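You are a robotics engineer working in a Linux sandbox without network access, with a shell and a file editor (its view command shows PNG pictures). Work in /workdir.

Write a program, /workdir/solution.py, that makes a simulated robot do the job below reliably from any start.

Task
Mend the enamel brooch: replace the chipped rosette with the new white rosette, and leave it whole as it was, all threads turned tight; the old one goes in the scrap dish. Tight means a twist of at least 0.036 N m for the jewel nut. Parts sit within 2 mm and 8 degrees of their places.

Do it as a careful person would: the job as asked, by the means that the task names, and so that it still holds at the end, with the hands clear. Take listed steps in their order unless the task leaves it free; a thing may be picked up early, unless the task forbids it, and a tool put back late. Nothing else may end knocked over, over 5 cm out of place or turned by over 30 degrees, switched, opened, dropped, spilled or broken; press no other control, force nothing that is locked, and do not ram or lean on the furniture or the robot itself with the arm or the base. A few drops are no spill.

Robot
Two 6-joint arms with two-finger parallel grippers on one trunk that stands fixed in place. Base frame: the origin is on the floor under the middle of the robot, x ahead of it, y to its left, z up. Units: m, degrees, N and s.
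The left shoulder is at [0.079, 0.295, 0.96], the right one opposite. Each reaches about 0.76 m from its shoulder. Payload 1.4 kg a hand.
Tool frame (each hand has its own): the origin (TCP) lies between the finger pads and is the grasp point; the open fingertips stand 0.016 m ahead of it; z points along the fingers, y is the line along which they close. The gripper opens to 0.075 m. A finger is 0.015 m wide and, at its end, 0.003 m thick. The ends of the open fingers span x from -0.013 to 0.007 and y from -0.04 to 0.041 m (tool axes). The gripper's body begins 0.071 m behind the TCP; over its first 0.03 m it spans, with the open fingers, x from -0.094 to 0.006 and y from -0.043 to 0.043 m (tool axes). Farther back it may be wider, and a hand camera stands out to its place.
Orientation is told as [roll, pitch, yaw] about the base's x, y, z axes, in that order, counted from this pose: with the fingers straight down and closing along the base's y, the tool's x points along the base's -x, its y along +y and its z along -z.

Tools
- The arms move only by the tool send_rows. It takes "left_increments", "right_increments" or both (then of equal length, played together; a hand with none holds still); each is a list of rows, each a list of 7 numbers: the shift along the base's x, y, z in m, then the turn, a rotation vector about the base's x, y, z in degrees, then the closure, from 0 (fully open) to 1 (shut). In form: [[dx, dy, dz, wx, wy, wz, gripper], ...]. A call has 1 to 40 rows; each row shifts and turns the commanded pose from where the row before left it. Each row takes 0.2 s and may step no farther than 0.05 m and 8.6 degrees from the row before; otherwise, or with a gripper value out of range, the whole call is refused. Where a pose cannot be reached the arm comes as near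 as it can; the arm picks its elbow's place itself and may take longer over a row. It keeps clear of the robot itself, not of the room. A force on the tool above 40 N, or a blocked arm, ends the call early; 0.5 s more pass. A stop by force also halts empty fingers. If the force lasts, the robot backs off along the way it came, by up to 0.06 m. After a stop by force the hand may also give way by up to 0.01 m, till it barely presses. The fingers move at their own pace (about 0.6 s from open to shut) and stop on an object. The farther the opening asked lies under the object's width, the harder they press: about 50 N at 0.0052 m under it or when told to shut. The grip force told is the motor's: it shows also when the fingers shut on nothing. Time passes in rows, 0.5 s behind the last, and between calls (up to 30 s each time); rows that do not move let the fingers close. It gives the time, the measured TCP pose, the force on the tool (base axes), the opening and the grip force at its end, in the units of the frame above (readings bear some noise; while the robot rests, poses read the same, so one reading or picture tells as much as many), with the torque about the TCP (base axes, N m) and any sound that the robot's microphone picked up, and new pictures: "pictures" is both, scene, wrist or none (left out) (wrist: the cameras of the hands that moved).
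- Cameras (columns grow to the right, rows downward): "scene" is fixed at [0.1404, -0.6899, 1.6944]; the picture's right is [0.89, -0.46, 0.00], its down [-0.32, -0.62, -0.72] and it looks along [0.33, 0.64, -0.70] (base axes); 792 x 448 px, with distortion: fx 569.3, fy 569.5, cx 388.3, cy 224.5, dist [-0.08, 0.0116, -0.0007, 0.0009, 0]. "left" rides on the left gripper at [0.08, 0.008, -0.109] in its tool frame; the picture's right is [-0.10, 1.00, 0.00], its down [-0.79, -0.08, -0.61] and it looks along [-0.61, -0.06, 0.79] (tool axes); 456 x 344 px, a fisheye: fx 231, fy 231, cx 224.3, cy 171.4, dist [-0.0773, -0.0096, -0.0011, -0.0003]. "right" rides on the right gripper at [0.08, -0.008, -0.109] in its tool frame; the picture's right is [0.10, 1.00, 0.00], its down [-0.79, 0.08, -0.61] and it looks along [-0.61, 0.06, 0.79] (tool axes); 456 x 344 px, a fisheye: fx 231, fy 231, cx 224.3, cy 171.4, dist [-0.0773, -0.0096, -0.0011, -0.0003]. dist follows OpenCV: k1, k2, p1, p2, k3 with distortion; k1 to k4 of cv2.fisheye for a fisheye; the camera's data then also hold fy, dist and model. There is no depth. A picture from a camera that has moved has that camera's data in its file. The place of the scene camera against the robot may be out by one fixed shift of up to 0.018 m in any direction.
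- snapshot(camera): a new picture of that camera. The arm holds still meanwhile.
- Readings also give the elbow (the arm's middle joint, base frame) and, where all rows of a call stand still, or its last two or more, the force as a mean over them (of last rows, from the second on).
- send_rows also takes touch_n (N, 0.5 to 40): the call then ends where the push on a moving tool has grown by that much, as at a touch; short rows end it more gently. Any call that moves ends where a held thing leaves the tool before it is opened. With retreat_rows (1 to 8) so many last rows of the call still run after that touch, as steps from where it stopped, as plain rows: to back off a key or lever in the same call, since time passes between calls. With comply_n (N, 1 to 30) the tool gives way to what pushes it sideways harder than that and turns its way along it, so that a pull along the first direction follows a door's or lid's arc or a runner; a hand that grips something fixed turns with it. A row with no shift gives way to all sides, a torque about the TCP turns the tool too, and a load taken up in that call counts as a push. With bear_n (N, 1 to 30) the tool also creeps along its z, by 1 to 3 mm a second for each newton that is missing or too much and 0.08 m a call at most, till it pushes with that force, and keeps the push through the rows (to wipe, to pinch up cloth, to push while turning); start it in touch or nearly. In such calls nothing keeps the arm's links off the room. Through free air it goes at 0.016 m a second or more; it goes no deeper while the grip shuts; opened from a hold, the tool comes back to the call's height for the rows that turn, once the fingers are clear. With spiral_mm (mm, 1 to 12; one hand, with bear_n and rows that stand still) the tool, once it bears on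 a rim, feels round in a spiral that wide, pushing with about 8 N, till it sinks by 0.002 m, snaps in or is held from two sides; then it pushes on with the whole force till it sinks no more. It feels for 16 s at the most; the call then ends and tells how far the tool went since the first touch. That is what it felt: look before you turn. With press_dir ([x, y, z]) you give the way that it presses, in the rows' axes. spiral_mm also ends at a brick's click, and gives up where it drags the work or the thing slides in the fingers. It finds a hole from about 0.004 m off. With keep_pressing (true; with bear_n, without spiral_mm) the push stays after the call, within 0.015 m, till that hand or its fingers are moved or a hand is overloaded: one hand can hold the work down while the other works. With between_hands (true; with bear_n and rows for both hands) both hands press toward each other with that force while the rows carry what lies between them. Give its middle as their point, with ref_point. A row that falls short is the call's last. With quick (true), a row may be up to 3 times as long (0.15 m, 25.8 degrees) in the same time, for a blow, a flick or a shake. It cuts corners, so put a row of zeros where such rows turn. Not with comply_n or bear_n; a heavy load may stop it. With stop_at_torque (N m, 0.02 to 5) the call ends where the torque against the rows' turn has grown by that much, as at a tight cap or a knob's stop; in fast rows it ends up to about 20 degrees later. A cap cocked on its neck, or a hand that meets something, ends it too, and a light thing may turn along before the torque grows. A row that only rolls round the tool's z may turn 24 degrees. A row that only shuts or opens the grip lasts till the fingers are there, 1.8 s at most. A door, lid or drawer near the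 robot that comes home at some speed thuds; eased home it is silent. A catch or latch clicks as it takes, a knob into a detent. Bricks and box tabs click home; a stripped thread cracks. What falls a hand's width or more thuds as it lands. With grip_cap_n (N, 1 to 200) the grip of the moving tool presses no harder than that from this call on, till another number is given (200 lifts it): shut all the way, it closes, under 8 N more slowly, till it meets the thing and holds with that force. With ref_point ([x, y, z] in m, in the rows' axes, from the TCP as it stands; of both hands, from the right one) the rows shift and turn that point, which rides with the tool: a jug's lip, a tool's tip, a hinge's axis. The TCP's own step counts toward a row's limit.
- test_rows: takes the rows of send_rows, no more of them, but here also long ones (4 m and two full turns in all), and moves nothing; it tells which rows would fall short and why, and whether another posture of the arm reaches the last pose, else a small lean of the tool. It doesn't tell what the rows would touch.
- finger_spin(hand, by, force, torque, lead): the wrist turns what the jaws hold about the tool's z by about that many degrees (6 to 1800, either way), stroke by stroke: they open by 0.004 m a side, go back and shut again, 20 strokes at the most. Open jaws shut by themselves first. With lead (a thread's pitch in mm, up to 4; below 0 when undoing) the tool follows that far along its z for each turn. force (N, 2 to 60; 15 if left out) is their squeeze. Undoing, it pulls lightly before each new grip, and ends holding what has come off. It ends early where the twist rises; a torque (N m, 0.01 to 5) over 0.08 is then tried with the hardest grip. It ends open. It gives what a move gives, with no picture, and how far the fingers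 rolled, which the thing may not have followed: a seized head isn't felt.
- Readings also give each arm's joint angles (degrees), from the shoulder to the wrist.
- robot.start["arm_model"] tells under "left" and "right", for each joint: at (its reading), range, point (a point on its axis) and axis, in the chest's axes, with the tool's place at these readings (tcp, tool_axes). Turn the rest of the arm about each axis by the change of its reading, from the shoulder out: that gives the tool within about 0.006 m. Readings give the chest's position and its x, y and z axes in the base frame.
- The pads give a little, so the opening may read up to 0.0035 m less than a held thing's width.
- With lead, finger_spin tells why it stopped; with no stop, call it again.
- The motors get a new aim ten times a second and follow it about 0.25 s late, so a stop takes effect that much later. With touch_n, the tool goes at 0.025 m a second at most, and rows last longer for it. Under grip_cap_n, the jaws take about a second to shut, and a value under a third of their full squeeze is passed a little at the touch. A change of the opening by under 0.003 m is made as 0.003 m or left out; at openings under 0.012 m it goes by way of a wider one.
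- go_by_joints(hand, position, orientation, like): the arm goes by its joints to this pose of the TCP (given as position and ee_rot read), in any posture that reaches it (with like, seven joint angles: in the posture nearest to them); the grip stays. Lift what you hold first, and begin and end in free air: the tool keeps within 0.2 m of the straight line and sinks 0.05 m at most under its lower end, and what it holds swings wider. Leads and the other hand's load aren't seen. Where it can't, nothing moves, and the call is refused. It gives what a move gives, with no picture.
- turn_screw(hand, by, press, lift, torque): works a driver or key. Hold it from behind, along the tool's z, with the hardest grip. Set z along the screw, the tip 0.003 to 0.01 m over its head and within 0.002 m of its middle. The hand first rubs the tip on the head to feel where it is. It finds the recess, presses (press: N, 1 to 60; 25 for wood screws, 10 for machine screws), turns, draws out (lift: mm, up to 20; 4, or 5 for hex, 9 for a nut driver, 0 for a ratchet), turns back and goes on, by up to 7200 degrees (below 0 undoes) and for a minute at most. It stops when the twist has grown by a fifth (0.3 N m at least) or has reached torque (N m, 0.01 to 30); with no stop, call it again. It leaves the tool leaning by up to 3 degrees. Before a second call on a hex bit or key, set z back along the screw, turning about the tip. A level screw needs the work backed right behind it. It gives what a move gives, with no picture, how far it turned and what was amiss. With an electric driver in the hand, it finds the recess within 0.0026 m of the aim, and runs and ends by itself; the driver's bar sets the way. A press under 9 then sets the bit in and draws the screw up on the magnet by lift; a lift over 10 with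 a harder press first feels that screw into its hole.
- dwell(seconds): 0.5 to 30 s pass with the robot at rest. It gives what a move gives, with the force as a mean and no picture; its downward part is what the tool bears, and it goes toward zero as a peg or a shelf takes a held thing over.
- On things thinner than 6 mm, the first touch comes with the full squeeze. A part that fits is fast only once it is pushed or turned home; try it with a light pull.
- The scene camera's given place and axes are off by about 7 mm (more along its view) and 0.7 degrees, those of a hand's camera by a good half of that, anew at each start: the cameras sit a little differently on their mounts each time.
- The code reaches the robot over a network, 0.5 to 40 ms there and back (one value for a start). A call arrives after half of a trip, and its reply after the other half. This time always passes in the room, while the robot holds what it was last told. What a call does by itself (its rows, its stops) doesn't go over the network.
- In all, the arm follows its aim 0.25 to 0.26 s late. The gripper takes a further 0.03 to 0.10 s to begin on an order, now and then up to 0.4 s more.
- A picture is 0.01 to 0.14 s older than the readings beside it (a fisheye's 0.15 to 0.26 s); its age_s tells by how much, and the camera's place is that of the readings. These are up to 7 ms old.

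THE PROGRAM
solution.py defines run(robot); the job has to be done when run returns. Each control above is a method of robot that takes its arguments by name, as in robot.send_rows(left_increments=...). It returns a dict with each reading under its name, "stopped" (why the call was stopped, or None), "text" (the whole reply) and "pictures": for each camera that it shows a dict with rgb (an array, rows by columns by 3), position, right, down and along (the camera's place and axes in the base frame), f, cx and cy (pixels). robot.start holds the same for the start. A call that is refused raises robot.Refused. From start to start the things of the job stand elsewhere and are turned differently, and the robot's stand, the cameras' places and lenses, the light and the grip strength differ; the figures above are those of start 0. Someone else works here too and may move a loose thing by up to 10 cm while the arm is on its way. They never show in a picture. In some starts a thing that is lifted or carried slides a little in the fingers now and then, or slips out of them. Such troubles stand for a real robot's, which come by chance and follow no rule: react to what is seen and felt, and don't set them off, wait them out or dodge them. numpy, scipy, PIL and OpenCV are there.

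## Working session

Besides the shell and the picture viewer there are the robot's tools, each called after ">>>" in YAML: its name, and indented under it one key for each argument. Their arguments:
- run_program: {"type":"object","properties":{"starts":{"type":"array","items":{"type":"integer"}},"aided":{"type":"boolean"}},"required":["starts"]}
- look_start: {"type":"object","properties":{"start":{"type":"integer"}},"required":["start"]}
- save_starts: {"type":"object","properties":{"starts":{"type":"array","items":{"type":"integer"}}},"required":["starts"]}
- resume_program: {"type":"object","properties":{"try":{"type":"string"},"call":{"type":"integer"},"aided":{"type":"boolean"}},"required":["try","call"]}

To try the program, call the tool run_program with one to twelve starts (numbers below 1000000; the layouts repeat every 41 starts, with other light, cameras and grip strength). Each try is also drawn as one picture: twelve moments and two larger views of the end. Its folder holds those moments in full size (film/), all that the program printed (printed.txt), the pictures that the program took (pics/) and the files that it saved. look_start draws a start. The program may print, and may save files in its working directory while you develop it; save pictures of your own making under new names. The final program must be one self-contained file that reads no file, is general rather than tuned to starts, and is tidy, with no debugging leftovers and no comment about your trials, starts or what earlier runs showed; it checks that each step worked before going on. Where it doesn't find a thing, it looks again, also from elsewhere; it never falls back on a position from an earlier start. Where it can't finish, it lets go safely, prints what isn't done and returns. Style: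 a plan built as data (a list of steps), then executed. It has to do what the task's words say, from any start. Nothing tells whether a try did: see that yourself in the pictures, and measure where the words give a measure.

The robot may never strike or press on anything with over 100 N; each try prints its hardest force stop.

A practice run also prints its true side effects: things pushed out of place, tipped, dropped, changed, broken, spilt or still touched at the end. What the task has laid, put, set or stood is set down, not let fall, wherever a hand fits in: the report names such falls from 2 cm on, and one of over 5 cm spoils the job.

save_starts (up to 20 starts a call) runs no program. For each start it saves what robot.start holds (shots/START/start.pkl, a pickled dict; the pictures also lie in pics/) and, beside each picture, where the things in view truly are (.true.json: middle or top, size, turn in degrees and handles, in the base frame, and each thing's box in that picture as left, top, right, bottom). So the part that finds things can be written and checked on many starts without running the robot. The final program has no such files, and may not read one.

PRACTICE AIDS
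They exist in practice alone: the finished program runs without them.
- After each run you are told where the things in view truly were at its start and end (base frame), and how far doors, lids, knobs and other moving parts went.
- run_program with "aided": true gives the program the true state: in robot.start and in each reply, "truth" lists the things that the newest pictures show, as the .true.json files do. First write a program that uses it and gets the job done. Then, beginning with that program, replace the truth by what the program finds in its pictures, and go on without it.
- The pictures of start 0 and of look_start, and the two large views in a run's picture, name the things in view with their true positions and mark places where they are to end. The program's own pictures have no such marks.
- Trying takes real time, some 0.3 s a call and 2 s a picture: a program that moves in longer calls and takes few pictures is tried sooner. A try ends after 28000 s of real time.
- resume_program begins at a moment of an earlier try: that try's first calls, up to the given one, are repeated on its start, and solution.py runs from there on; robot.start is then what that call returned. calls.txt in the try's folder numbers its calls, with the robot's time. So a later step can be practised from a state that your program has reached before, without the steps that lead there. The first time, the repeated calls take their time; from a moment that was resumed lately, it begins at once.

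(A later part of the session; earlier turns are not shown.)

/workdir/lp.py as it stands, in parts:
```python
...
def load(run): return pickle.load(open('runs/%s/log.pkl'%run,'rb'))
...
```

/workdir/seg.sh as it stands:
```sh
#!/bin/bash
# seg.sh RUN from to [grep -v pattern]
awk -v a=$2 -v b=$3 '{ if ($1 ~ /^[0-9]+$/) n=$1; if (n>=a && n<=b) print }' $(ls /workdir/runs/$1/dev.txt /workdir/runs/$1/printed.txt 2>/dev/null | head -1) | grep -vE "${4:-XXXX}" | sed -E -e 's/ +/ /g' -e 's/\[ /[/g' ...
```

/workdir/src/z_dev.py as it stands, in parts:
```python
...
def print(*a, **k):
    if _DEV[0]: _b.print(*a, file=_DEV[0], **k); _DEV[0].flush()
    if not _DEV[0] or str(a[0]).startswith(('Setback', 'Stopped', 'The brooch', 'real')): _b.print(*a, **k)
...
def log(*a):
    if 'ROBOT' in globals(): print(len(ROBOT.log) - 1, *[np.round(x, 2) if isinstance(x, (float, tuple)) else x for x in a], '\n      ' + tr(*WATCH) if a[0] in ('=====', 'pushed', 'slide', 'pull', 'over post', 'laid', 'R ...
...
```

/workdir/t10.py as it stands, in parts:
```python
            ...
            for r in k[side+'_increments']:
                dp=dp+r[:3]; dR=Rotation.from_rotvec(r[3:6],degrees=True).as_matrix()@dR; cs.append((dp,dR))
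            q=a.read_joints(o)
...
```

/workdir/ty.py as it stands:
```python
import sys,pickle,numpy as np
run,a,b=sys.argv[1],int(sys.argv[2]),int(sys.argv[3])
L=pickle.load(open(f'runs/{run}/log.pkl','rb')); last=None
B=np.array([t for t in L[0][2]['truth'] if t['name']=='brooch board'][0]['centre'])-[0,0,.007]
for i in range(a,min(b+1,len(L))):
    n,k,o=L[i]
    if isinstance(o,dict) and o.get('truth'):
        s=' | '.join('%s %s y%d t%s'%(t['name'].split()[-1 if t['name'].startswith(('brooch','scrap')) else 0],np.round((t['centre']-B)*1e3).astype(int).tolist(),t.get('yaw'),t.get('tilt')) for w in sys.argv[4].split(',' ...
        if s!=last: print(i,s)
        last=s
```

```bash
cd /workdir && sed -i "s/dp=dp+r\[:3\];/r=np.round(r,int(os.environ.get('RD',9))); dp=dp+r[:3];/" t10.py && for rd in 4 5; do RD=$rd python3 t10.py 027_start13 027_start2 027_start24 | grep -v last; done; python3 - <<'E'
import pickle
L=pickle.load(open('/workdir/runs/027_start13/log.pkl','rb'))
print(L[930][1]); print(L[930][2]['text']); print([k for k in L[930][2]])
E
```

```text
   joint only rms [ 0.07  0.74  0.44  0.34  0.19  0.13] [ 0.00 -0.08 -0.15 -0.02  0.12  0.03] [ 0.48  1.57  1.09  0.94  0.89  0.90]
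   cart+joint rms [ 0.07  0.73  0.40  0.30  0.19  0.14] [-1.01  0.39  1.51 -0.13 -0.07 -0.24] [ 0.07 -0.44  0.18 -0.01  0.06 -0.16] [ 0.48  1.57  1.04  0.95  0.94  0.91]
   joint only rms [ 0.08  0.73  0.52  0.47  0.40  0.20] [ 0.08 -0.04 -0.58  0.23  0.44 -0.02] [ 0.51  1.58  1.03  0.91  0.58  0.88]
   cart+joint rms [ 0.06  0.66  0.35  0.31  0.44  0.20] [-2.21  0.29  1.35  0.13 -0.05 -0.98] [ 0.11 -0.78  0.51 -0.13  0.44  1.05] [ 0.52  1.54  0.97  0.94  0.53  0.90]
   joint only rms [ 0.08  0.22  0.48  0.31  0.21  0.13] [-0.01 -0.37  0.18 -0.39 -0.02  0.02] [ 0.46  1.61  0.83  0.98  0.98  0.97]
   cart+joint rms [ 0.07  0.13  0.38  0.24  0.19  0.13] [-0.02 -2.01 -1.67  0.01  0.18  0.59] [ 0.22  0.16 -0.44 -0.17  0.01 -0.33] [ 0.44  1.62  0.82  0.99  0.83  0.94]
   joint only rms [ 0.14  1.14  1.46  0.83  0.20  0.15] [ 0.20  0.26 -1.47  1.06  0.13  0.16] [ 0.45  1.71  1.47  1.30  0.90  0.89]
   cart+joint rms [ 0.15  1.04  1.37  0.80  0.19  0.16] [-2.01 -2.72  0.60 -0.06  0.01 -1.12] [ 0.07 -0.64 -0.04  0.44  0.09 -1.11] [ 0.48  1.52  1.18  1.05  0.89  0.90]
   joint only rms [ 0.09  0.73  0.78  0.56  0.41  0.23] [-0.07  0.06 -0.66  0.29  0.44 -0.20] [ 0.50  1.54  0.88  0.87  0.58  0.89]
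   cart+joint rms [ 0.09  0.66  0.57  0.41  0.46  0.22] [-4.73 -1.91  1.48  0.14 -0.05 -0.87] [ 0.36 -0.83  0.59 -0.17  0.43  1.18] [ 0.52  1.49  0.92  0.94  0.54  0.90]
   joint only rms [ 0.08  0.44  1.03  0.69  0.20  0.13] [ 0.05 -0.62  1.16 -1.06 -0.02  0.07] [ 0.51  1.62  0.96  1.07  0.98  0.97]
   cart+joint rms [ 0.09  0.27  0.74  0.57  0.19  0.13] [-0.84 -5.71  0.91  0.12  0.35  0.67] [ 0.68  0.06 -0.39  0.10  0.03  0.02] [ 0.47  1.69  1.04  1.12  0.70  0.93]
{'right_increments': [[-0.0002667409903331919, 0.005933841911532817, -0.029498813176926708, 1.3070005168122059, 1.9065682007558984, 0.0002876804414384025, 0.52], [0.0016238107784957156, -0.004987633827423524, 0.02387908038514841, -1.0712729970029575, -1.7758429489570966, -0.06342154311879754, 0.52]]}
time: 1092.8
left_position: [0.2664, 0.3148, 0.9924]
left_ee_rot: [-0.2, -12.2, 0.1]
left_ft_force: [-0.5, -0.2, 0.0]
left_wrist_torque: [-0.02, -0.01, 0.01]
left_gripper_width: 0.075
left_grip_force: 0.0
left_joint angles: [-4.0, -15.8, 0.0, 114.5, 69.2, 89.0, -3.9]
left_elbow: [0.0081, 0.2959, 1.214]
right_position: [0.5129, -0.0774, 0.839]
right_ee_rot: [2.4, -15.9, 95.0]
right_ft_force: [0.0, 0.1, 0.4]
right_wrist_torque: [-0.01, -0.04, 0.01]
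right_gripper_width: 0.036
right_grip_force: 0.1
right_joint angles: [25.5, 62.2, 0.0, 41.1, 73.3, 74.3, -69.3]
right_elbow: [0.2891, -0.1912, 1.083]
right joints allow a turn about the tool's z of: [20.0, -40.0]
chest position: [0.0001, -0.0, 0.9599]
chest axes: [[1.0, 0.0, 0.0], [0.0, 1.0, 0.0], [0.0, 0.0, 1.0]]
['stopped', 'text', 'time', 'left_position', 'left_ee_rot', 'left_ft_force', 'left_wrist_torque', 'left_gripper_width', 'left_grip_force', 'left_joint angles', 'left_elbow', 'right_position', 'right_ee_rot', 'right_ft_force', 'right_wrist_torque', 'right_gripper_width', 'right_grip_force', 'right_joint angles', 'right_elbow', "right joints allow a turn about the tool's z of", 'chest position', 'chest axes', 'truth', 'pictures']
```

```bash
cd /workdir && ./seg.sh 027_start2 1033 1068 "fit back|miss|fit jewel" 150 | sed 's/| chipped[^|]*|/|/' | sed 's/jump.*//'; python3 ty.py 027_start2 1050 1068 "yellow,pink,new,brooch back"
```

```text
1033 look True 1.00 tip [4.48 -1.75 72.89] tilt 0.9 yaw 0.1 open 35.8 
1033 fit new rosette [-0.2 0.6 26.98] yaw 6.8 tilt 0.1 share 0.979 
1033 fit pink rosette [-0.09 0.22 32.56] yaw 35.9 tilt 0.1 share 1.000 
1033 fit yellow rosette [-0.38 0.33 38.19] yaw 92.8 tilt 0.1 share 0.950 
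1033 awry loose [-5.91 -4.55 -0.69] 
 jewel [0 0 50] y57 t0 | yellow [0 0 41] y-88 t0 | pink [0 0 35] y-84 t0 | new [0 1 30] y-83 t0 | back [-11 0 32] y-89 t
1033 take new rosette -15.67 0 
1036 look True 1.00 tip [2.56 1.16 72.3 ] tilt 0.2 yaw -15.2 open 73.8 
1038 look True 1.00 tip [0.8 2.7 48.21] tilt 0.1 yaw -15.5 open 73.8 
1038 fit new rosette [-0.19 0.38 26.98] yaw 6.7 tilt 0.1 share 1.000 
1041 look True 1.00 tip [0.31 -0.15 44.54] tilt 0.3 yaw -15.9 open 73.8 
1041 fit new rosette [-0.17 0.57 26.99] yaw 7.1 tilt 0.0 share 1.000 
1051 look True 0.99 tip [0.31 0.39 32.68] tilt 0.4 yaw -15.4 open 73.8 
1051 fit new rosette [-0.19 0.63 26.97] yaw 7.1 tilt 0.1 share 0.933 
1056 look True 0.99 tip [-0.78 0.38 30.4 ] tilt 0.7 yaw -15.4 open 73.8 
1056 fit new rosette [-0.16 0.66 26.96] yaw 6.9 tilt 0.0 share 0.978 
1058 look True 0.99 tip [-0.77 0.38 30.4 ] tilt 0.7 yaw -15.4 open 53.4 
1058 fit new rosette [-0.1 -0.16 26.97] yaw 7.5 tilt 0.0 share 0.871 
1060 look True 1.00 tip [-0.73 1.1 30.45] tilt 0.6 yaw -16.9 open 53.4 
1060 fit new rosette [-0.02 0.45 27.01] yaw 5.9 tilt 0.2 share 0.867 in hand [-0.89 -0.43 3.43] 
1062 look True 1.00 tip [-0.55 1.08 30.42] tilt 0.6 yaw -18.7 open 53.4 
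1062 fit new rosette [0.05 0.37 26.98] yaw 4.0 tilt 0.3 share 0.871 in hand [-0.83 -0.5 3.43] 
1064 look True 1.00 tip [-0.67 1.26 30.49] tilt 0.5 yaw -19.6 open 53.4 
1064 fit new rosette [-0.09 0.53 27.05] yaw 3.1 tilt 0.6 share 0.900 in hand [-0.82 -0.5 3.43] 
1068 look True 1.00 tip [-1.11 -0.42 72.32] tilt 0.4 yaw -0.4 open 65.4 
1068 fit new rosette [-0.04 0.65 26.99] yaw 3.3 tilt 0.1 share 0.980 
1068 fit pink rosette [0.12 0.66 32.57] yaw 31.9 tilt 0.0 share 0.929 
1068 fit yellow rosette [-0.26 0.77 38.18] yaw 89.2 tilt 0.0 share 0.923 
1068 awry turned [-5.04 -3.24 0.26] 
 jewel [0 0 50] y54 t0 | yellow [0 1 41] y-92 t0 | pink [0 1 35] y-88 t0 | new [0 1 30] y-87 t0 | back [-11 0 32] y-91 t
1068 take pink rosette -28.1 0 
1050 yellow [0, 0, 41] y-88 t0 | pink [0, 0, 35] y-84 t0 | new [0, 1, 30] y-83 t0 | back [-11, 0, 32] y-89 t0
1057 yellow [0, 0, 41] y-88 t0 | pink [0, 0, 35] y-84 t0 | new [0, 0, 30] y-83 t0 | back [-11, 0, 32] y-89 t0
1059 yellow [0, 1, 41] y-90 t0 | pink [0, 1, 35] y-85 t0 | new [0, 0, 30] y-84 t0 | back [-11, 0, 32] y-90 t0
1061 yellow [1, 1, 41] y-91 t0 | pink [0, 1, 35] y-87 t0 | new [0, 1, 30] y-86 t0 | back [-11, 0, 32] y-91 t0
1063 yellow [0, 1, 41] y-92 t0 | pink [0, 1, 35] y-88 t0 | new [0, 1, 30] y-87 t0 | back [-11, 0, 32] y-91 t0
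```

```bash
cd /workdir && ./seg.sh 027_start13 17 58 "fit back" 150 | sed 's/| chipped[^|]*|/|/' | tail -22; python3 ty.py 027_start13 45 56 "jewel,yellow,brooch back"; python3 - <<'E'
import pickle
L=pickle.load(open('/workdir/runs/027_start13/log.pkl','rb'))
for i in range(48,56): print(i,L[i][0],L[i][2].get('right_gripper_width'),L[i][2].get('right_grip_force'),L[i][1].get('grip_cap_n'))
E
```

```text
20 look True 0.99 tip [-72.87 -74.46 71.91] tilt 0.4 yaw 10.8 open 29.1 jump [-2.48 -0.98 -0.61] 
22 look True 0.99 tip [-75.37 -75.54 13.58] tilt 0.3 yaw 10.8 open 29.1 jump [0.41 -0.37 0.47] 
22 miss [0.37 0.54 -6.58 0.33 0.08 -0.43] 
26 look True 1.00 tip [-76.07 -75.42 6.42] tilt 0.5 yaw 10.3 open 29.1 jump [0.34 -0.78 0.13] 
26 miss [1.07 0.42 0.58 0.43 -0.28 0.07] 
34 look True 0.98 tip [-75.92 -74.5 1.83] tilt 0.3 yaw 10.5 open 29.1 jump [-0.24 0.42 -0.79] 
34 touch 1.83 0.29 [0.2 0.6 1.4] 
35 ===== lay_aside jewel nut 
 jewel [0 0 50] y-90 t0 | yellow [0 0 41] y-90 t0 | pink [0 0 35] y-90 t0 | new [-40 95 11] y-80 t0 | back [-11 0 32] y-90 
35 strokes 16 -43.47 96.53 
38 look True 1.00 tip [-0.91 -0.51 65.74] tilt 15.7 yaw -42.9 open 36.3 jump [0.94 -0.23 0.93] 
38 miss [1.19 0.06 -3.72 -0.12 -0.35 -0.24] 
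41 look True 1.00 tip [-0.37 -1.14 60.24] tilt 15.8 yaw -43.0 open 36.3 jump [0.08 0.34 0.26] 
41 miss [0.66 0.52 1.78 0.2 -0.5 -0.08] 
42 look True 1.00 tip [-0.37 -1.12 60.23] tilt 15.8 yaw -43.0 open 36.3 jump [0.01 0.02 0. ] 
42 miss [0.66 0.57 -12.21 0.2 -0.5 -0.08] 
51 look True 1.00 tip [0.03 -0.31 48.07] tilt 15.6 yaw -43.8 open 36.3 jump [-1.09 2.59 -2.98] 
51 miss [-0.11 -0.29 -0.04 0.18 -0.68 0.78] 
Setback: the fingers missed the jewel nut
53 RECOVER 
 jewel [0 0 50] y-90 t0 | yellow [0 0 41] y-90 t0 | pink [0 0 35] y-90 t0 | new [-40 95 11] y-80 t0 | back [-12 0 32] y-90 
57 strokes 16 -43.59 96.41 
45 jewel [0, 0, 50] y-90 t0 | yellow [0, 0, 41] y-90 t0 | back [-11, 0, 32] y-90 t0
52 jewel [-1, -1, 51] y-90 t3 | yellow [-1, -1, 42] y-90 t3 | back [-12, -1, 33] y-90 t3
53 jewel [0, 0, 50] y-90 t0 | yellow [0, 0, 41] y-90 t0 | back [-12, 0, 32] y-90 t0
48 send_rows 0.0363 0.1 None
49 send_rows 0.0363 0.1 None
50 send_rows 0.0363 0.1 None
51 snapshot None None None
52 send_rows 0.0273 31.7 40.0
53 send_rows 0.0301 0.1 None
54 send_rows 0.0301 0.4 None
55 send_rows 0.0301 0.0 None
```

```bash
cd /workdir && python3 ov.py 027_start13 2 1.6 42,51,929,939; grep -E "^(42|51|929|939|942) " runs/027_start13/dev.txt | sed -E 's/ +/ /g'
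```

```text
42 look True 1.00 tip [-0.37 -1.12 60.23] tilt 15.8 yaw -43.0 open 36.3 jump [0.01 0.02 0. ] 
42 fit back [ 0.29 -0.55 26.97] yaw -0.8 tilt 0.2 share 1.000 
42 miss [ 0.66 0.57 -12.21 0.2 -0.5 -0.08] 
51 look True 1.00 tip [ 0.03 -0.31 48.07] tilt 15.6 yaw -43.8 open 36.3 jump [-1.09 2.59 -2.98] 
51 fit back [-0.08 -0.6 26.97] yaw -0.9 tilt 0.2 share 0.969 
51 miss [-0.11 -0.29 -0.04 0.18 -0.68 0.78] 
929 look True 0.93 tip [ 0.25 -1.71 66.27] tilt 16.0 yaw 96.1 open 36.0 jump [ 0. 0.03 -0. ] 
929 fit back [ 1.58 -0.61 27.01] yaw -0.3 tilt 0.0 share 0.917 
929 miss [ 1.33 1.1 -14.83 0.02 -0.39 -0.14] 
939 look True 0.94 tip [ 0.53 -1.21 49.75] tilt 16.2 yaw 95.9 open 36.0 jump [-1.08 -2.45 -2.48] 
939 fit back [ 1.31 -0.78 27. ] yaw -0.3 tilt 0.0 share 0.667 
939 miss [ 0.78 0.44 1.69 -0.13 -0.22 0.02] 
942 look True 0.95 tip [-0.04 -1.66 50.04] tilt 16.2 yaw 96.1 open 36.0 jump [0.87 1.35 1.31] 
942 fit back [ 1.66 -0.93 27. ] yaw -0.8 tilt 0.0 share 0.667 
942 miss [ 1.7 0.73 1.39 -0.15 -0.23 -0.17] 
```

View /workdir/my/v.png

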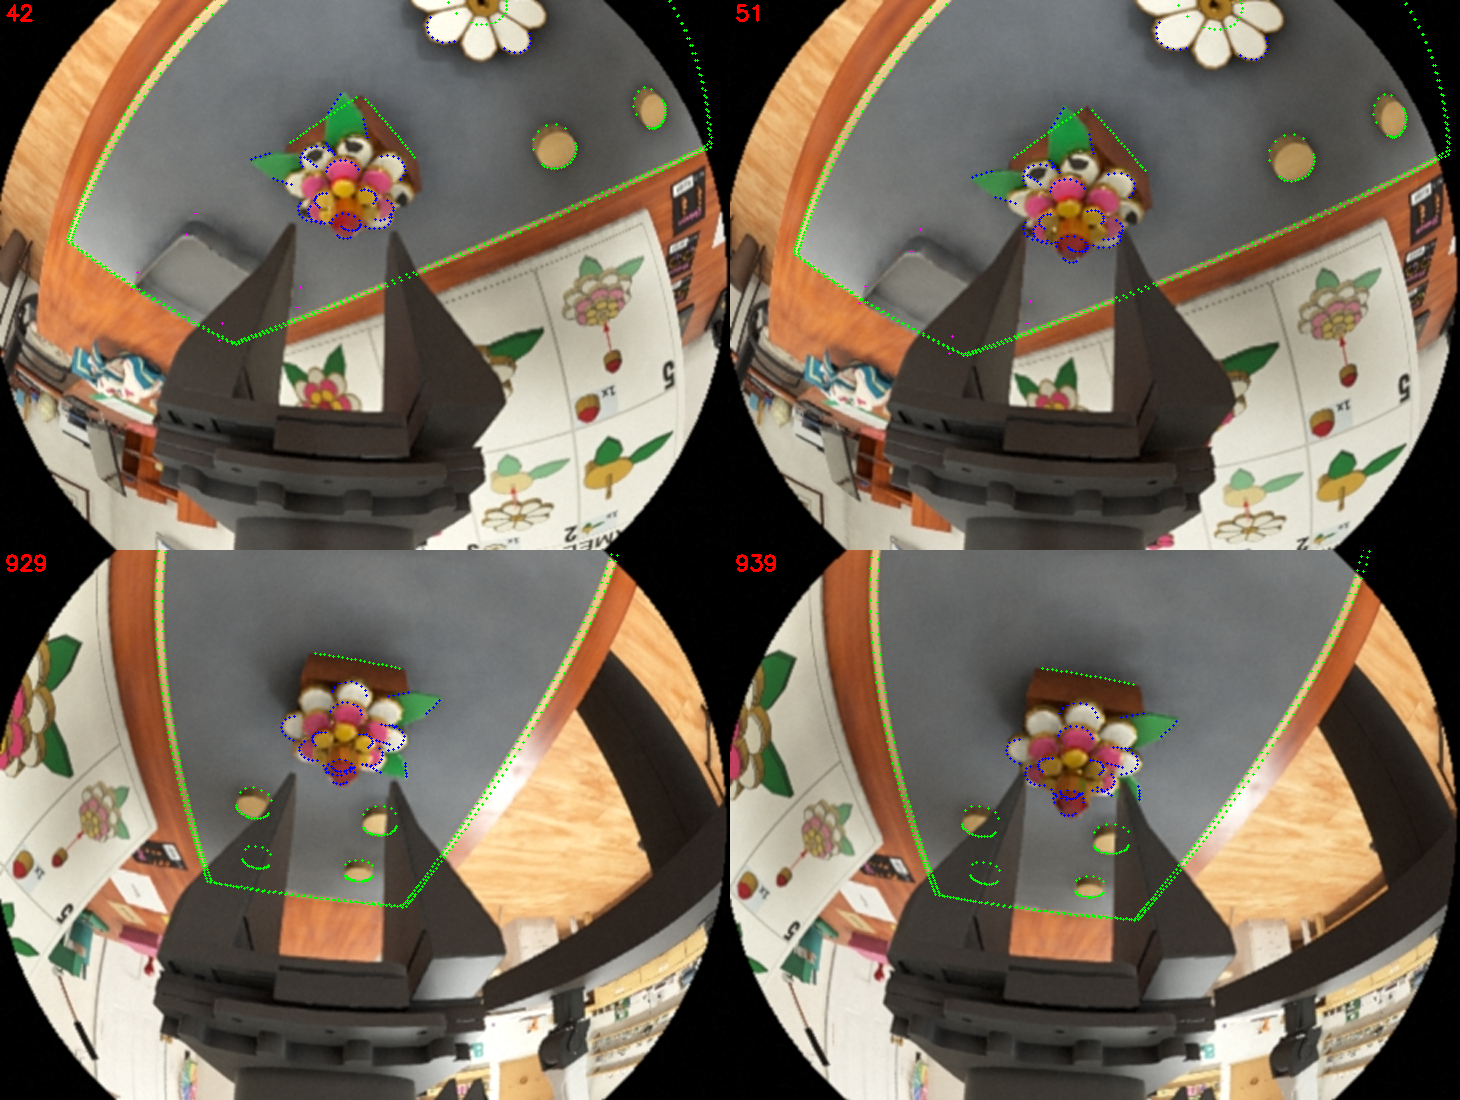

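```bash
cd /workdir; wc -l src/*.py; cat src/a_base.py; cat src/d_arm.py
```

```text
   89 src/a_base.py
  171 src/b_pic.py
  133 src/c_board.py
  358 src/d_arm.py
  172 src/e_parts.py
  847 src/f_job.py
   95 src/z_dev.py
 1865 total
"""Mend the enamel brooch: swap the chipped rosette for the new one and screw the jewel nut tight.

The arm's readings are too coarse for a 3 mm post, so all places are given in the frame of the
brooch board (origin on the mat under the post, x away from the robot, z up), and the hand camera
measures the hand against that board. Lengths are in metres, angles in degrees.
"""
from contextlib import suppress
from itertools import product

import cv2
import numpy as np
from scipy.spatial.transform import Rotation


class Trouble(Exception):
    """A step could not be done."""


class Setback(Trouble):
    """Something went wrong that a new attempt at the step may mend."""


class Stopped(Setback):
    """The robot ended a move early."""


# ---------------------------------------------------------------- rigid motions

UP = np.array([0., 0., 1.])
FINGERS_DOWN = np.diag([-1., 1., -1.])


def pose(R=np.eye(3), p=(0, 0, 0)):
    T = np.eye(4)
    T[:3, :3], T[:3, 3] = R, p
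    return T


def inv(T):
    return pose(T[:3, :3].T, -T[:3, :3].T @ T[:3, 3])


def apply(T, points):
    return np.asarray(points) @ T[:3, :3].T + T[:3, 3]


def shift(x=0., y=0., z=0.):
    return pose(p=(x, y, z))


def turn(axis, degrees):
    return pose(Rotation.from_euler(axis, degrees, degrees=True).as_matrix())


def rotvec(R):
    return Rotation.from_matrix(R[:3, :3]).as_rotvec()


def twist(d):
    """The small motion [shift, rotation vector in radians] as a pose."""
    return pose(Rotation.from_rotvec(d[3:]).as_matrix(), d[:3])


def untwist(T):
    return np.r_[T[:3, 3], rotvec(T)]


def wrap(angle, period=360.):
    return (angle + period / 2) % period - period / 2


def yaw_of(T):
    return np.degrees(np.arctan2(T[1, 0] - T[0, 1], T[0, 0] + T[1, 1]))


def tilt_of(T):
    return np.degrees(np.arccos(np.clip(T[2, 2], -1, 1)))


def unit(v):
    return v / (np.linalg.norm(v, axis=-1, keepdims=True) + 1e-12)


def ring(angles):
    """Level unit vectors at these angles (radians)."""
    angles = np.asarray(angles, float)
    return np.stack([np.cos(angles), np.sin(angles), 0 * angles], -1)


# ---------------------------------------------------------------- one arm

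JOINTS = [0, 1, 3, 4, 5, 6]                             # the third of the seven readings is no joint
FRICTION = np.array([.45, 1.45, .8, .85, .85, .75])     # how far a joint trails its command
PULSE = np.array([.75, 2.3, 1.3, 1.15, 1.45, 1.15])     # the short push that just moves a joint
SCATTER = np.array([.07, .16, .25, .14, .06, .07])      # how far such a push may miss
BACKLASH = np.array([.15, .06, .06, .06, .08, .06])     # play between a motor and its link
STRAIGHT_ELBOW = 13.7                                   # the elbow's reading when the arm is stretched out
TIP = np.array([0., 0., .016])                          # between the fingertips, in the tool's frame
OPENING = .075


def grip_pose(point, yaw, lean=0.):
    """The tool's pose with its fingertips about `point`, leaning toward the camera's side."""
    return shift(*point) @ turn("z", yaw) @ turn("y", -lean) @ pose(FINGERS_DOWN) @ shift(*-TIP)


def hand_yaw(tool):
    return yaw_of(tool @ pose(FINGERS_DOWN))


class Arm:
    """Moves one arm by its joints against their friction, and tracks where it truly is on the board."""

    def __init__(self, robot, side):
        self.robot, self.side = robot, side
        start, model = robot.start, robot.start["arm_model"][side]
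        chest = pose(np.array(start["chest axes"]).T, start["chest position"])
        self.zero, self.limits = np.array(model["at"])[JOINTS], np.array(model["range"], float)[JOINTS]
        self.limits += np.array([[5, -5], [5, -5], [16, -5], [3, -3], [4, -4], [4, -4]])
        self.pivots = apply(chest, np.array(model["point"])[JOINTS])
        self.axes = unit(np.array(model["axis"])[JOINTS] @ chest[:3, :3].T)
        self.home = chest @ pose(Rotation.from_matrix(np.array(model["tool_axes"]).T).as_matrix(), model["tcp"])
        self.q = self.read_joints(start)
        self.reading, self.command, self.closure = start, self.q.copy(), 0.
        self.pulse, self.friction = PULSE, FRICTION     # both are learnt as the arm moves
        self.bias = np.zeros(6)                         # command less angle at which a joint is at rest
        self.base = np.eye(4)                           # the robot's base in the board's frame
        self.offset, self.play = np.zeros((2, 6))       # true joint angle less its reading
        self.doubt = None                               # covariance of base, offset and play
        data = start["pictures"][side]
        axes = Rotation.from_matrix(np.array([data["right"], data["down"], data["along"]]).T)
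        self.nominal_mount = inv(self.forward(self.q)) @ pose(axes.as_matrix(), data["position"])
        self.mount = self.nominal_mount
        self.finger_pictures = [Picture(data, self.opening)]

    # -- kinematics

    def chain(self, q):
        """The tool's pose at these joint angles, and each joint's twist."""
        T, twists = np.eye(4), []
        for axis, pivot, angle in zip(self.axes, self.pivots, np.radians(q - self.zero)):
            a, p = T[:3, :3] @ axis, apply(T, pivot)
            twists.append([p[1] * a[2] - p[2] * a[1], p[2] * a[0] - p[0] * a[2], p[0] * a[1] - p[1] * a[0], *a])
            R = cv2.Rodrigues(axis * angle)[0]
            T = T @ pose(R, pivot - R @ pivot)
        return T @ self.home, np.array(twists).T

    def forward(self, q):
        return self.chain(q)[0]

    def rates(self, q, point):
        """Motion of a point of the tool (metres) and the tool's turn (radians), per degree of each joint."""
        T, twists = self.chain(q)
        linear = twists[:3] + np.cross(twists[3:].T, apply(T, point)).T
        return T, np.radians(np.vstack([linear, twists[3:]]))

    def read_joints(self, reading):
        """The joint angles, made finer with the help of the tool's pose."""
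        q = np.array(reading[self.side + "_joint angles"])[JOINTS]
        T, J = self.rates(q, np.zeros(3))
        R = Rotation.from_euler("xyz", reading[self.side + "_ee_rot"], degrees=True).as_matrix() @ FINGERS_DOWN
        miss = np.r_[reading[self.side + "_position"] - T[:3, 3], rotvec(R @ T[:3, :3].T)]
        w = np.repeat([1e4, 1e3], 3)
        A = np.vstack([J * w[:, None], np.eye(6) / .06])
        return q + np.linalg.lstsq(A, np.r_[miss * w, np.zeros(6)], rcond=None)[0]

    def solve(self, target, near=None):
        """Joint readings at which the tool truly has this pose on the board, or None."""
        target = inv(self.base) @ target
        q = (self.q if near is None else near) + self.offset
        for _ in range(25):
            T, J = self.rates(q, np.zeros(3))
            miss = np.r_[target[:3, 3] - T[:3, 3], rotvec(target @ inv(T))]
            if np.abs(miss).max() < 1e-5:
                q = q - self.offset
                q[5] = wrap(q[5])
                return q if self.margin(q) >= 0 else None
            step = np.linalg.solve(J.T @ J + 1e-10 * np.eye(6), J.T @ miss)
            step *= min(1, 30 / np.abs(step).max())
            q = q + step * min(1, .6 * (q[2] - STRAIGHT_ELBOW) / max(-step[2], 1e-6))
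        return None

    def heading(self, point):
        """The direction in which the arm stretches out to a point of the board."""
        x, y, _ = point - apply(self.base, self.pivots[0])
        return np.degrees(np.arctan2(y, x))

    def ease(self, targets):
        """How many degrees the joints keep from their limits at these poses; negative if one is out of reach."""
        q, least = self.q, np.inf
        for target in targets:
            q = self.solve(target, q)
            if q is None:
                return -1.
            least = min(least, q[2] - self.limits[2, 0], 3 * self.margin(q))
        return least

    def margin(self, q):
        return min((q - self.limits[:, 0]).min(), (self.limits[:, 1] - q).min())

    @property
    def tool(self):
        """The tool's true pose on the board."""
        return self.base @ self.forward(self.q + self.offset + self.play)

    @property
    def tip(self):
        return apply(self.tool, TIP)

    @property
    def opening(self):
        return self.reading[self.side + "_gripper_width"]

    # -- readings and pictures

    def note(self, reading):
        """Takes in a reply of the robot: the play follows the motors, and doubt grows with the way gone."""
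        q = self.read_joints(reading)
        moved, self.q, self.reading = q - self.q, q, reading
        moved = moved * (np.abs(moved) > .05)
        self.play = np.clip(self.play - moved, np.minimum(self.play, -BACKLASH), np.maximum(self.play, BACKLASH))
        if self.doubt is not None:
            kept = np.exp(-np.abs(moved) / .5)
            self.play = np.where(kept < .3, np.clip(self.play, -BACKLASH, BACKLASH), self.play)
            keep = np.r_[np.ones(12), kept]
            growth = np.r_[np.zeros(6), .002 * np.abs(moved), .15 ** 2 * (1 - kept ** 2) + .02 ** 2]
            self.doubt = self.doubt * np.outer(keep, keep) + np.diag(growth)

    def jostled(self):
        """Allows for the loose board having been shifted by the hand."""
        self.doubt = self.doubt + np.diag(np.r_[.001, .001, 0, 0, 0, .008, np.zeros(12)] ** 2)

    def snapshot(self):
        picture = Picture(self.robot.snapshot(camera=self.side)["pictures"][self.side], self.opening)
        picture.hide_hand(self.mount, 4)
        return picture

    def camera_rates(self):
        """The camera's twist on the board per unit of base, offset and play."""
        twists = self.chain(self.q + self.offset + self.play)[1]
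        turns = self.base[:3, :3] @ twists[3:]
        joints = np.radians(np.vstack([self.base[:3, :3] @ twists[:3] + np.cross(self.base[:3, 3], turns.T).T, turns]))
        return np.hstack([np.eye(6), joints, joints])

    def register(self, picture):
        """Finds the board in a picture and corrects the arm's model by it. Tells whether that worked."""
        guess, J = self.tool @ self.mount, self.camera_rates()
        spread = J @ self.doubt @ J.T + np.diag([1e-4 ** 2] * 3 + [5e-4 ** 2] * 3)
        sure = np.sqrt(np.trace(spread[3:, 3:])) < .02
        best = None
        for start in (0, .012, .03) if sure else (.03, .012):
            camera = pull_to_mat(picture, guess, start) if start else guess
            result = track_board(picture, camera, guess, spread * (4 if start else 1))
            best = result if best is None or result[2] > best[2] else best
            if best[2] > .72:
                break
        camera, information, picture.share = best
        picture.camera = guess
        if picture.share < .55:
            return False
        prior = np.linalg.inv(self.doubt)
        gain = self.doubt @ J.T @ np.linalg.inv(spread)
        picture.jump = untwist(inv(guess @ inv(self.mount)) @ camera @ inv(self.mount))
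        for _ in range(3):
            x = gain @ untwist(camera @ inv(self.tool @ self.mount))
            self.base = twist(x[:6]) @ self.base
            self.offset, self.play = self.offset + x[6:12], self.play + x[12:]
        self.doubt = np.linalg.inv(prior + J.T @ information @ J)
        picture.camera = self.tool @ self.mount
        picture.doubt = J @ self.doubt @ J.T
        return True

    def find_board(self, picture):
        """Looks for the board anywhere in the picture."""
        best = (0, None)
        for board in board_guesses(picture, self.forward(self.q) @ self.mount):
            self.start_tracking(inv(board))
            self.register(picture)
            best = max(best, (picture.share, board), key=lambda b: b[0])
            if picture.share > .8:
                return True
        self.start_tracking(inv(best[1]))
        return self.register(picture) and picture.share > .65

    def relocate(self, picture):
        """Finds the board near where it was or, failing that, anywhere; the arm's own errors stay known."""
        known = self.base, self.offset, self.play, self.doubt
        self.doubt = self.doubt + np.diag(np.r_[.02, .02, 0, 0, 0, .1, np.zeros(12)] ** 2)
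        if self.register(picture) and picture.share > .65 or self.find_board(picture):
            return True
        self.base, self.offset, self.play, self.doubt = known
        return False

    def calibrate(self):
        """Measures the camera's place on the hand again, with one more picture of the fingers."""
        self.finger_pictures.append(self.snapshot())
        self.mount, u = calibrate_mount(self.finger_pictures, self.nominal_mount)
        self.doubt = self.doubt + np.diag(np.r_[np.zeros(6), [.3] * 6, np.zeros(6)] ** 2)
        log("mount", (self.mount - self.nominal_mount)[:3, 3] * 1e3, u * 1e3)

    def start_tracking(self, base):
        self.base, self.offset, self.play = base, np.zeros(6), np.zeros(6)
        self.doubt = np.diag(np.r_[.03, .03, .03, .006, .006, .1, [2.] * 6, [.15] * 6] ** 2)

    # -- moving

    def send(self, commands, **options):
        """Runs through these joint commands, one row each (more where a row would be too long)."""
        rows, last = [], self.forward(self.command)
        for q in commands:
            T = self.forward(q)
            step = np.r_[T[:3, 3] - last[:3, 3], np.degrees(rotvec(T @ inv(last)))]
            parts = int(max(np.linalg.norm(step[:3]) / .048, np.linalg.norm(step[3:]) / 8.4)) + 1
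            rows += [[*map(float, step / parts), float(self.closure)]] * parts
            last = T
        for i in range(0, len(rows), 40):
            reply = self.robot.send_rows(**{self.side + "_increments": rows[i:i + 40]}, **options)
            self.note(reply)
            if reply["stopped"] or "out of reach" in reply["text"]:
                self.command = self.q.copy()
                raise Stopped(reply["stopped"] or "a move fell short")
        self.command = np.array(commands[-1], float)

    def follow(self, path, free=True, **options):
        """Moves through these joint angles, a row each, leading every joint by its friction."""
        path, start = np.array(path), self.q
        steps = np.diff(np.vstack([start, path]), axis=0)
        commands = list(path + self.bias + np.clip(steps / .08, -1, 1) * self.friction)
        self.send(commands + [commands[-1], path[-1] + self.bias], **options)
        if free:
            lag, most = path[-1] - self.q, self.friction + .6
            self.command -= lag - np.clip(lag, -most, most)
            way = np.sign(steps[-1]) * (np.abs(steps[-2:]).min(0) > .08) * (np.abs(path[-1] - start) > 1.5)
            short = .2 * np.clip(lag * way, -1, 1)
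            self.friction = np.clip(self.friction + short, .4 * FRICTION, 2 * FRICTION)
            self.bias = np.clip(self.bias + short * way, -1.5, 1.5)

    def line(self, target, speed=.02, point=TIP):
        """Joint angles that take a point of the tool straight to where the target pose has it, or None."""
        start = self.base @ self.forward(self.q + self.offset)
        a, b = apply(start, point), apply(target, point)
        ahead = self.heading((a + b) / 2)
        spin = wrap(hand_yaw(target) - ahead) - wrap(hand_yaw(start) - ahead)
        rest = rotvec(inv(turn("z", spin) @ start) @ target)
        count = int(1.25 * max(np.linalg.norm(b - a) / speed, (abs(spin) + np.degrees(np.linalg.norm(rest))) / 6.5)) + 2
        path, q = [], self.q
        for t in np.arange(1, count + 1) / count:
            t -= .1 * np.sin(2 * np.pi * t)
            R = (turn("z", t * spin) @ start @ twist(np.r_[0, 0, 0, t * rest]))[:3, :3]
            q = self.solve(pose(R, a + t * (b - a) - R @ point), q)
            if q is None:
                return None
            path.append(q)
        return path

    def go(self, target, speed=.02, free=True, point=TIP, **options):
        path = self.line(target, speed, point)
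        if path is None:
            end = self.solve(target)
            if end is None:
                raise Setback("the place is out of the arm's reach")
            path = np.linspace(self.q, end, int(np.abs(end - self.q).max() / 5) + 4)[1:]
        self.follow(path, free, **options)

    def nudge(self, change, free=True, harder=0.):
        """Turns joints by small angles with one short push each. Tells which of them stuck."""
        way, start = np.sign(change), self.q
        self.send([start + self.bias + way * (self.pulse + harder) + 1.25 * change, start + self.bias + change])
        moved = self.q - start
        stuck = (way != 0) & (np.abs(moved) < np.maximum(.04, .25 * np.abs(change)))
        if free:
            short = .35 * np.clip((change - moved) * way, -.5, .35) + .03 * stuck
            strayed = moved * (way == 0) * (np.abs(moved) > .2)
            self.pulse = np.clip(self.pulse + short, .4 * PULSE, 2 * PULSE)
            self.bias = np.clip(self.bias + short * way - .5 * strayed, -1.5, 1.5)
        return stuck

    def miss(self, target, point=TIP):
        """Shift of a point of the tool, and turn of the tool, that are still needed."""
        tool = self.tool
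        return np.r_[apply(target, point) - apply(tool, point), np.degrees(rotvec(target @ inv(tool)))]

    def is_near(self, target, across, height, angle=1.5, point=TIP):
        miss = np.abs(self.miss(target, point))
        return np.hypot(*miss[:2]) < across and miss[2] < height and miss[3:].max() < angle

    def creep(self, target, across, height, angle=1., point=TIP, free=True, stride=.004, tries=6):
        """Nudges the tool to the target, a short stride up or down at a time. Gives up where it is blocked."""
        tolerance = np.array([across, across, height, angle, angle, angle])
        harder, stalls = np.zeros(6), 0
        for _ in range(tries + int(abs(self.miss(target, point)[2]) / stride * 1.5)):
            if self.is_near(target, across, height, angle, point):
                return True
            miss = self.miss(target, point)
            miss[2] = np.clip(miss[2], -stride * (np.hypot(*miss[:2]) < across + .0015), stride)
            J = self.rates(self.q + self.offset, point)[1]
            J = np.vstack([self.base[:3, :3] @ J[:3], np.degrees(self.base[:3, :3] @ J[3:])])
            change = fewest_joints(J / tolerance[:, None], miss / tolerance)
            change *= np.abs(change) > .02
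            if not change.any():
                break
            slack = np.clip(self.play + np.sign(change) * BACKLASH, -2 * BACKLASH, 2 * BACKLASH)
            before = self.tip[2]
            stuck = self.nudge(np.clip(change + slack * (slack * change > 0), -2, 2), free, harder)
            if not free:
                harder = np.minimum((harder + .15 * PULSE) * stuck, .4 * PULSE)
                stalls = (stalls + 1) * (miss[2] < -height and self.tip[2] - before > .3 * miss[2])
                if stalls == 3:
                    break
        return False

    def set_opening(self, width):
        self.closure = float(np.clip(1 - width / OPENING, 0, 1))
        if abs(width - self.opening) > .002:
            self.send([self.command] * 2)

    def shut(self, squeeze):
        self.closure = 1.
        self.send([self.command] * 4, grip_cap_n=squeeze)

    def hover(self, x, y):
        """Moves the hand at its present height to a place in the robot's own frame."""
        self.start_tracking(np.eye(4))
        self.go(grip_pose([x, y, self.tip[2]], 0, 12))

    def park(self):
        """Moves the hand out of the other arm's way."""
        self.hover(.27, 1.05 * self.pivots[0, 1])


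def fewest_joints(J, miss):
    """Joint changes that cancel most of the miss; each joint used costs its own scatter."""
    best = (np.inf, None)
    for code in range(1, 64):
        used = (code >> np.arange(6)) & 1 > 0
        A = J[:, used]
        x = np.linalg.solve(A.T @ A + .3 * np.eye(A.shape[1]), A.T @ miss)
        left = np.abs(A @ x - miss)
        cost = (left ** 2 + 20 * np.maximum(left - .7, 0) ** 2).sum()
        cost += (A ** 2).sum(0) @ (SCATTER[used] ** 2 + (.15 * x) ** 2)
        if cost < best[0]:
            change = np.zeros(6)
            change[used] = x
            best = (cost, change)
    return best[1]
```

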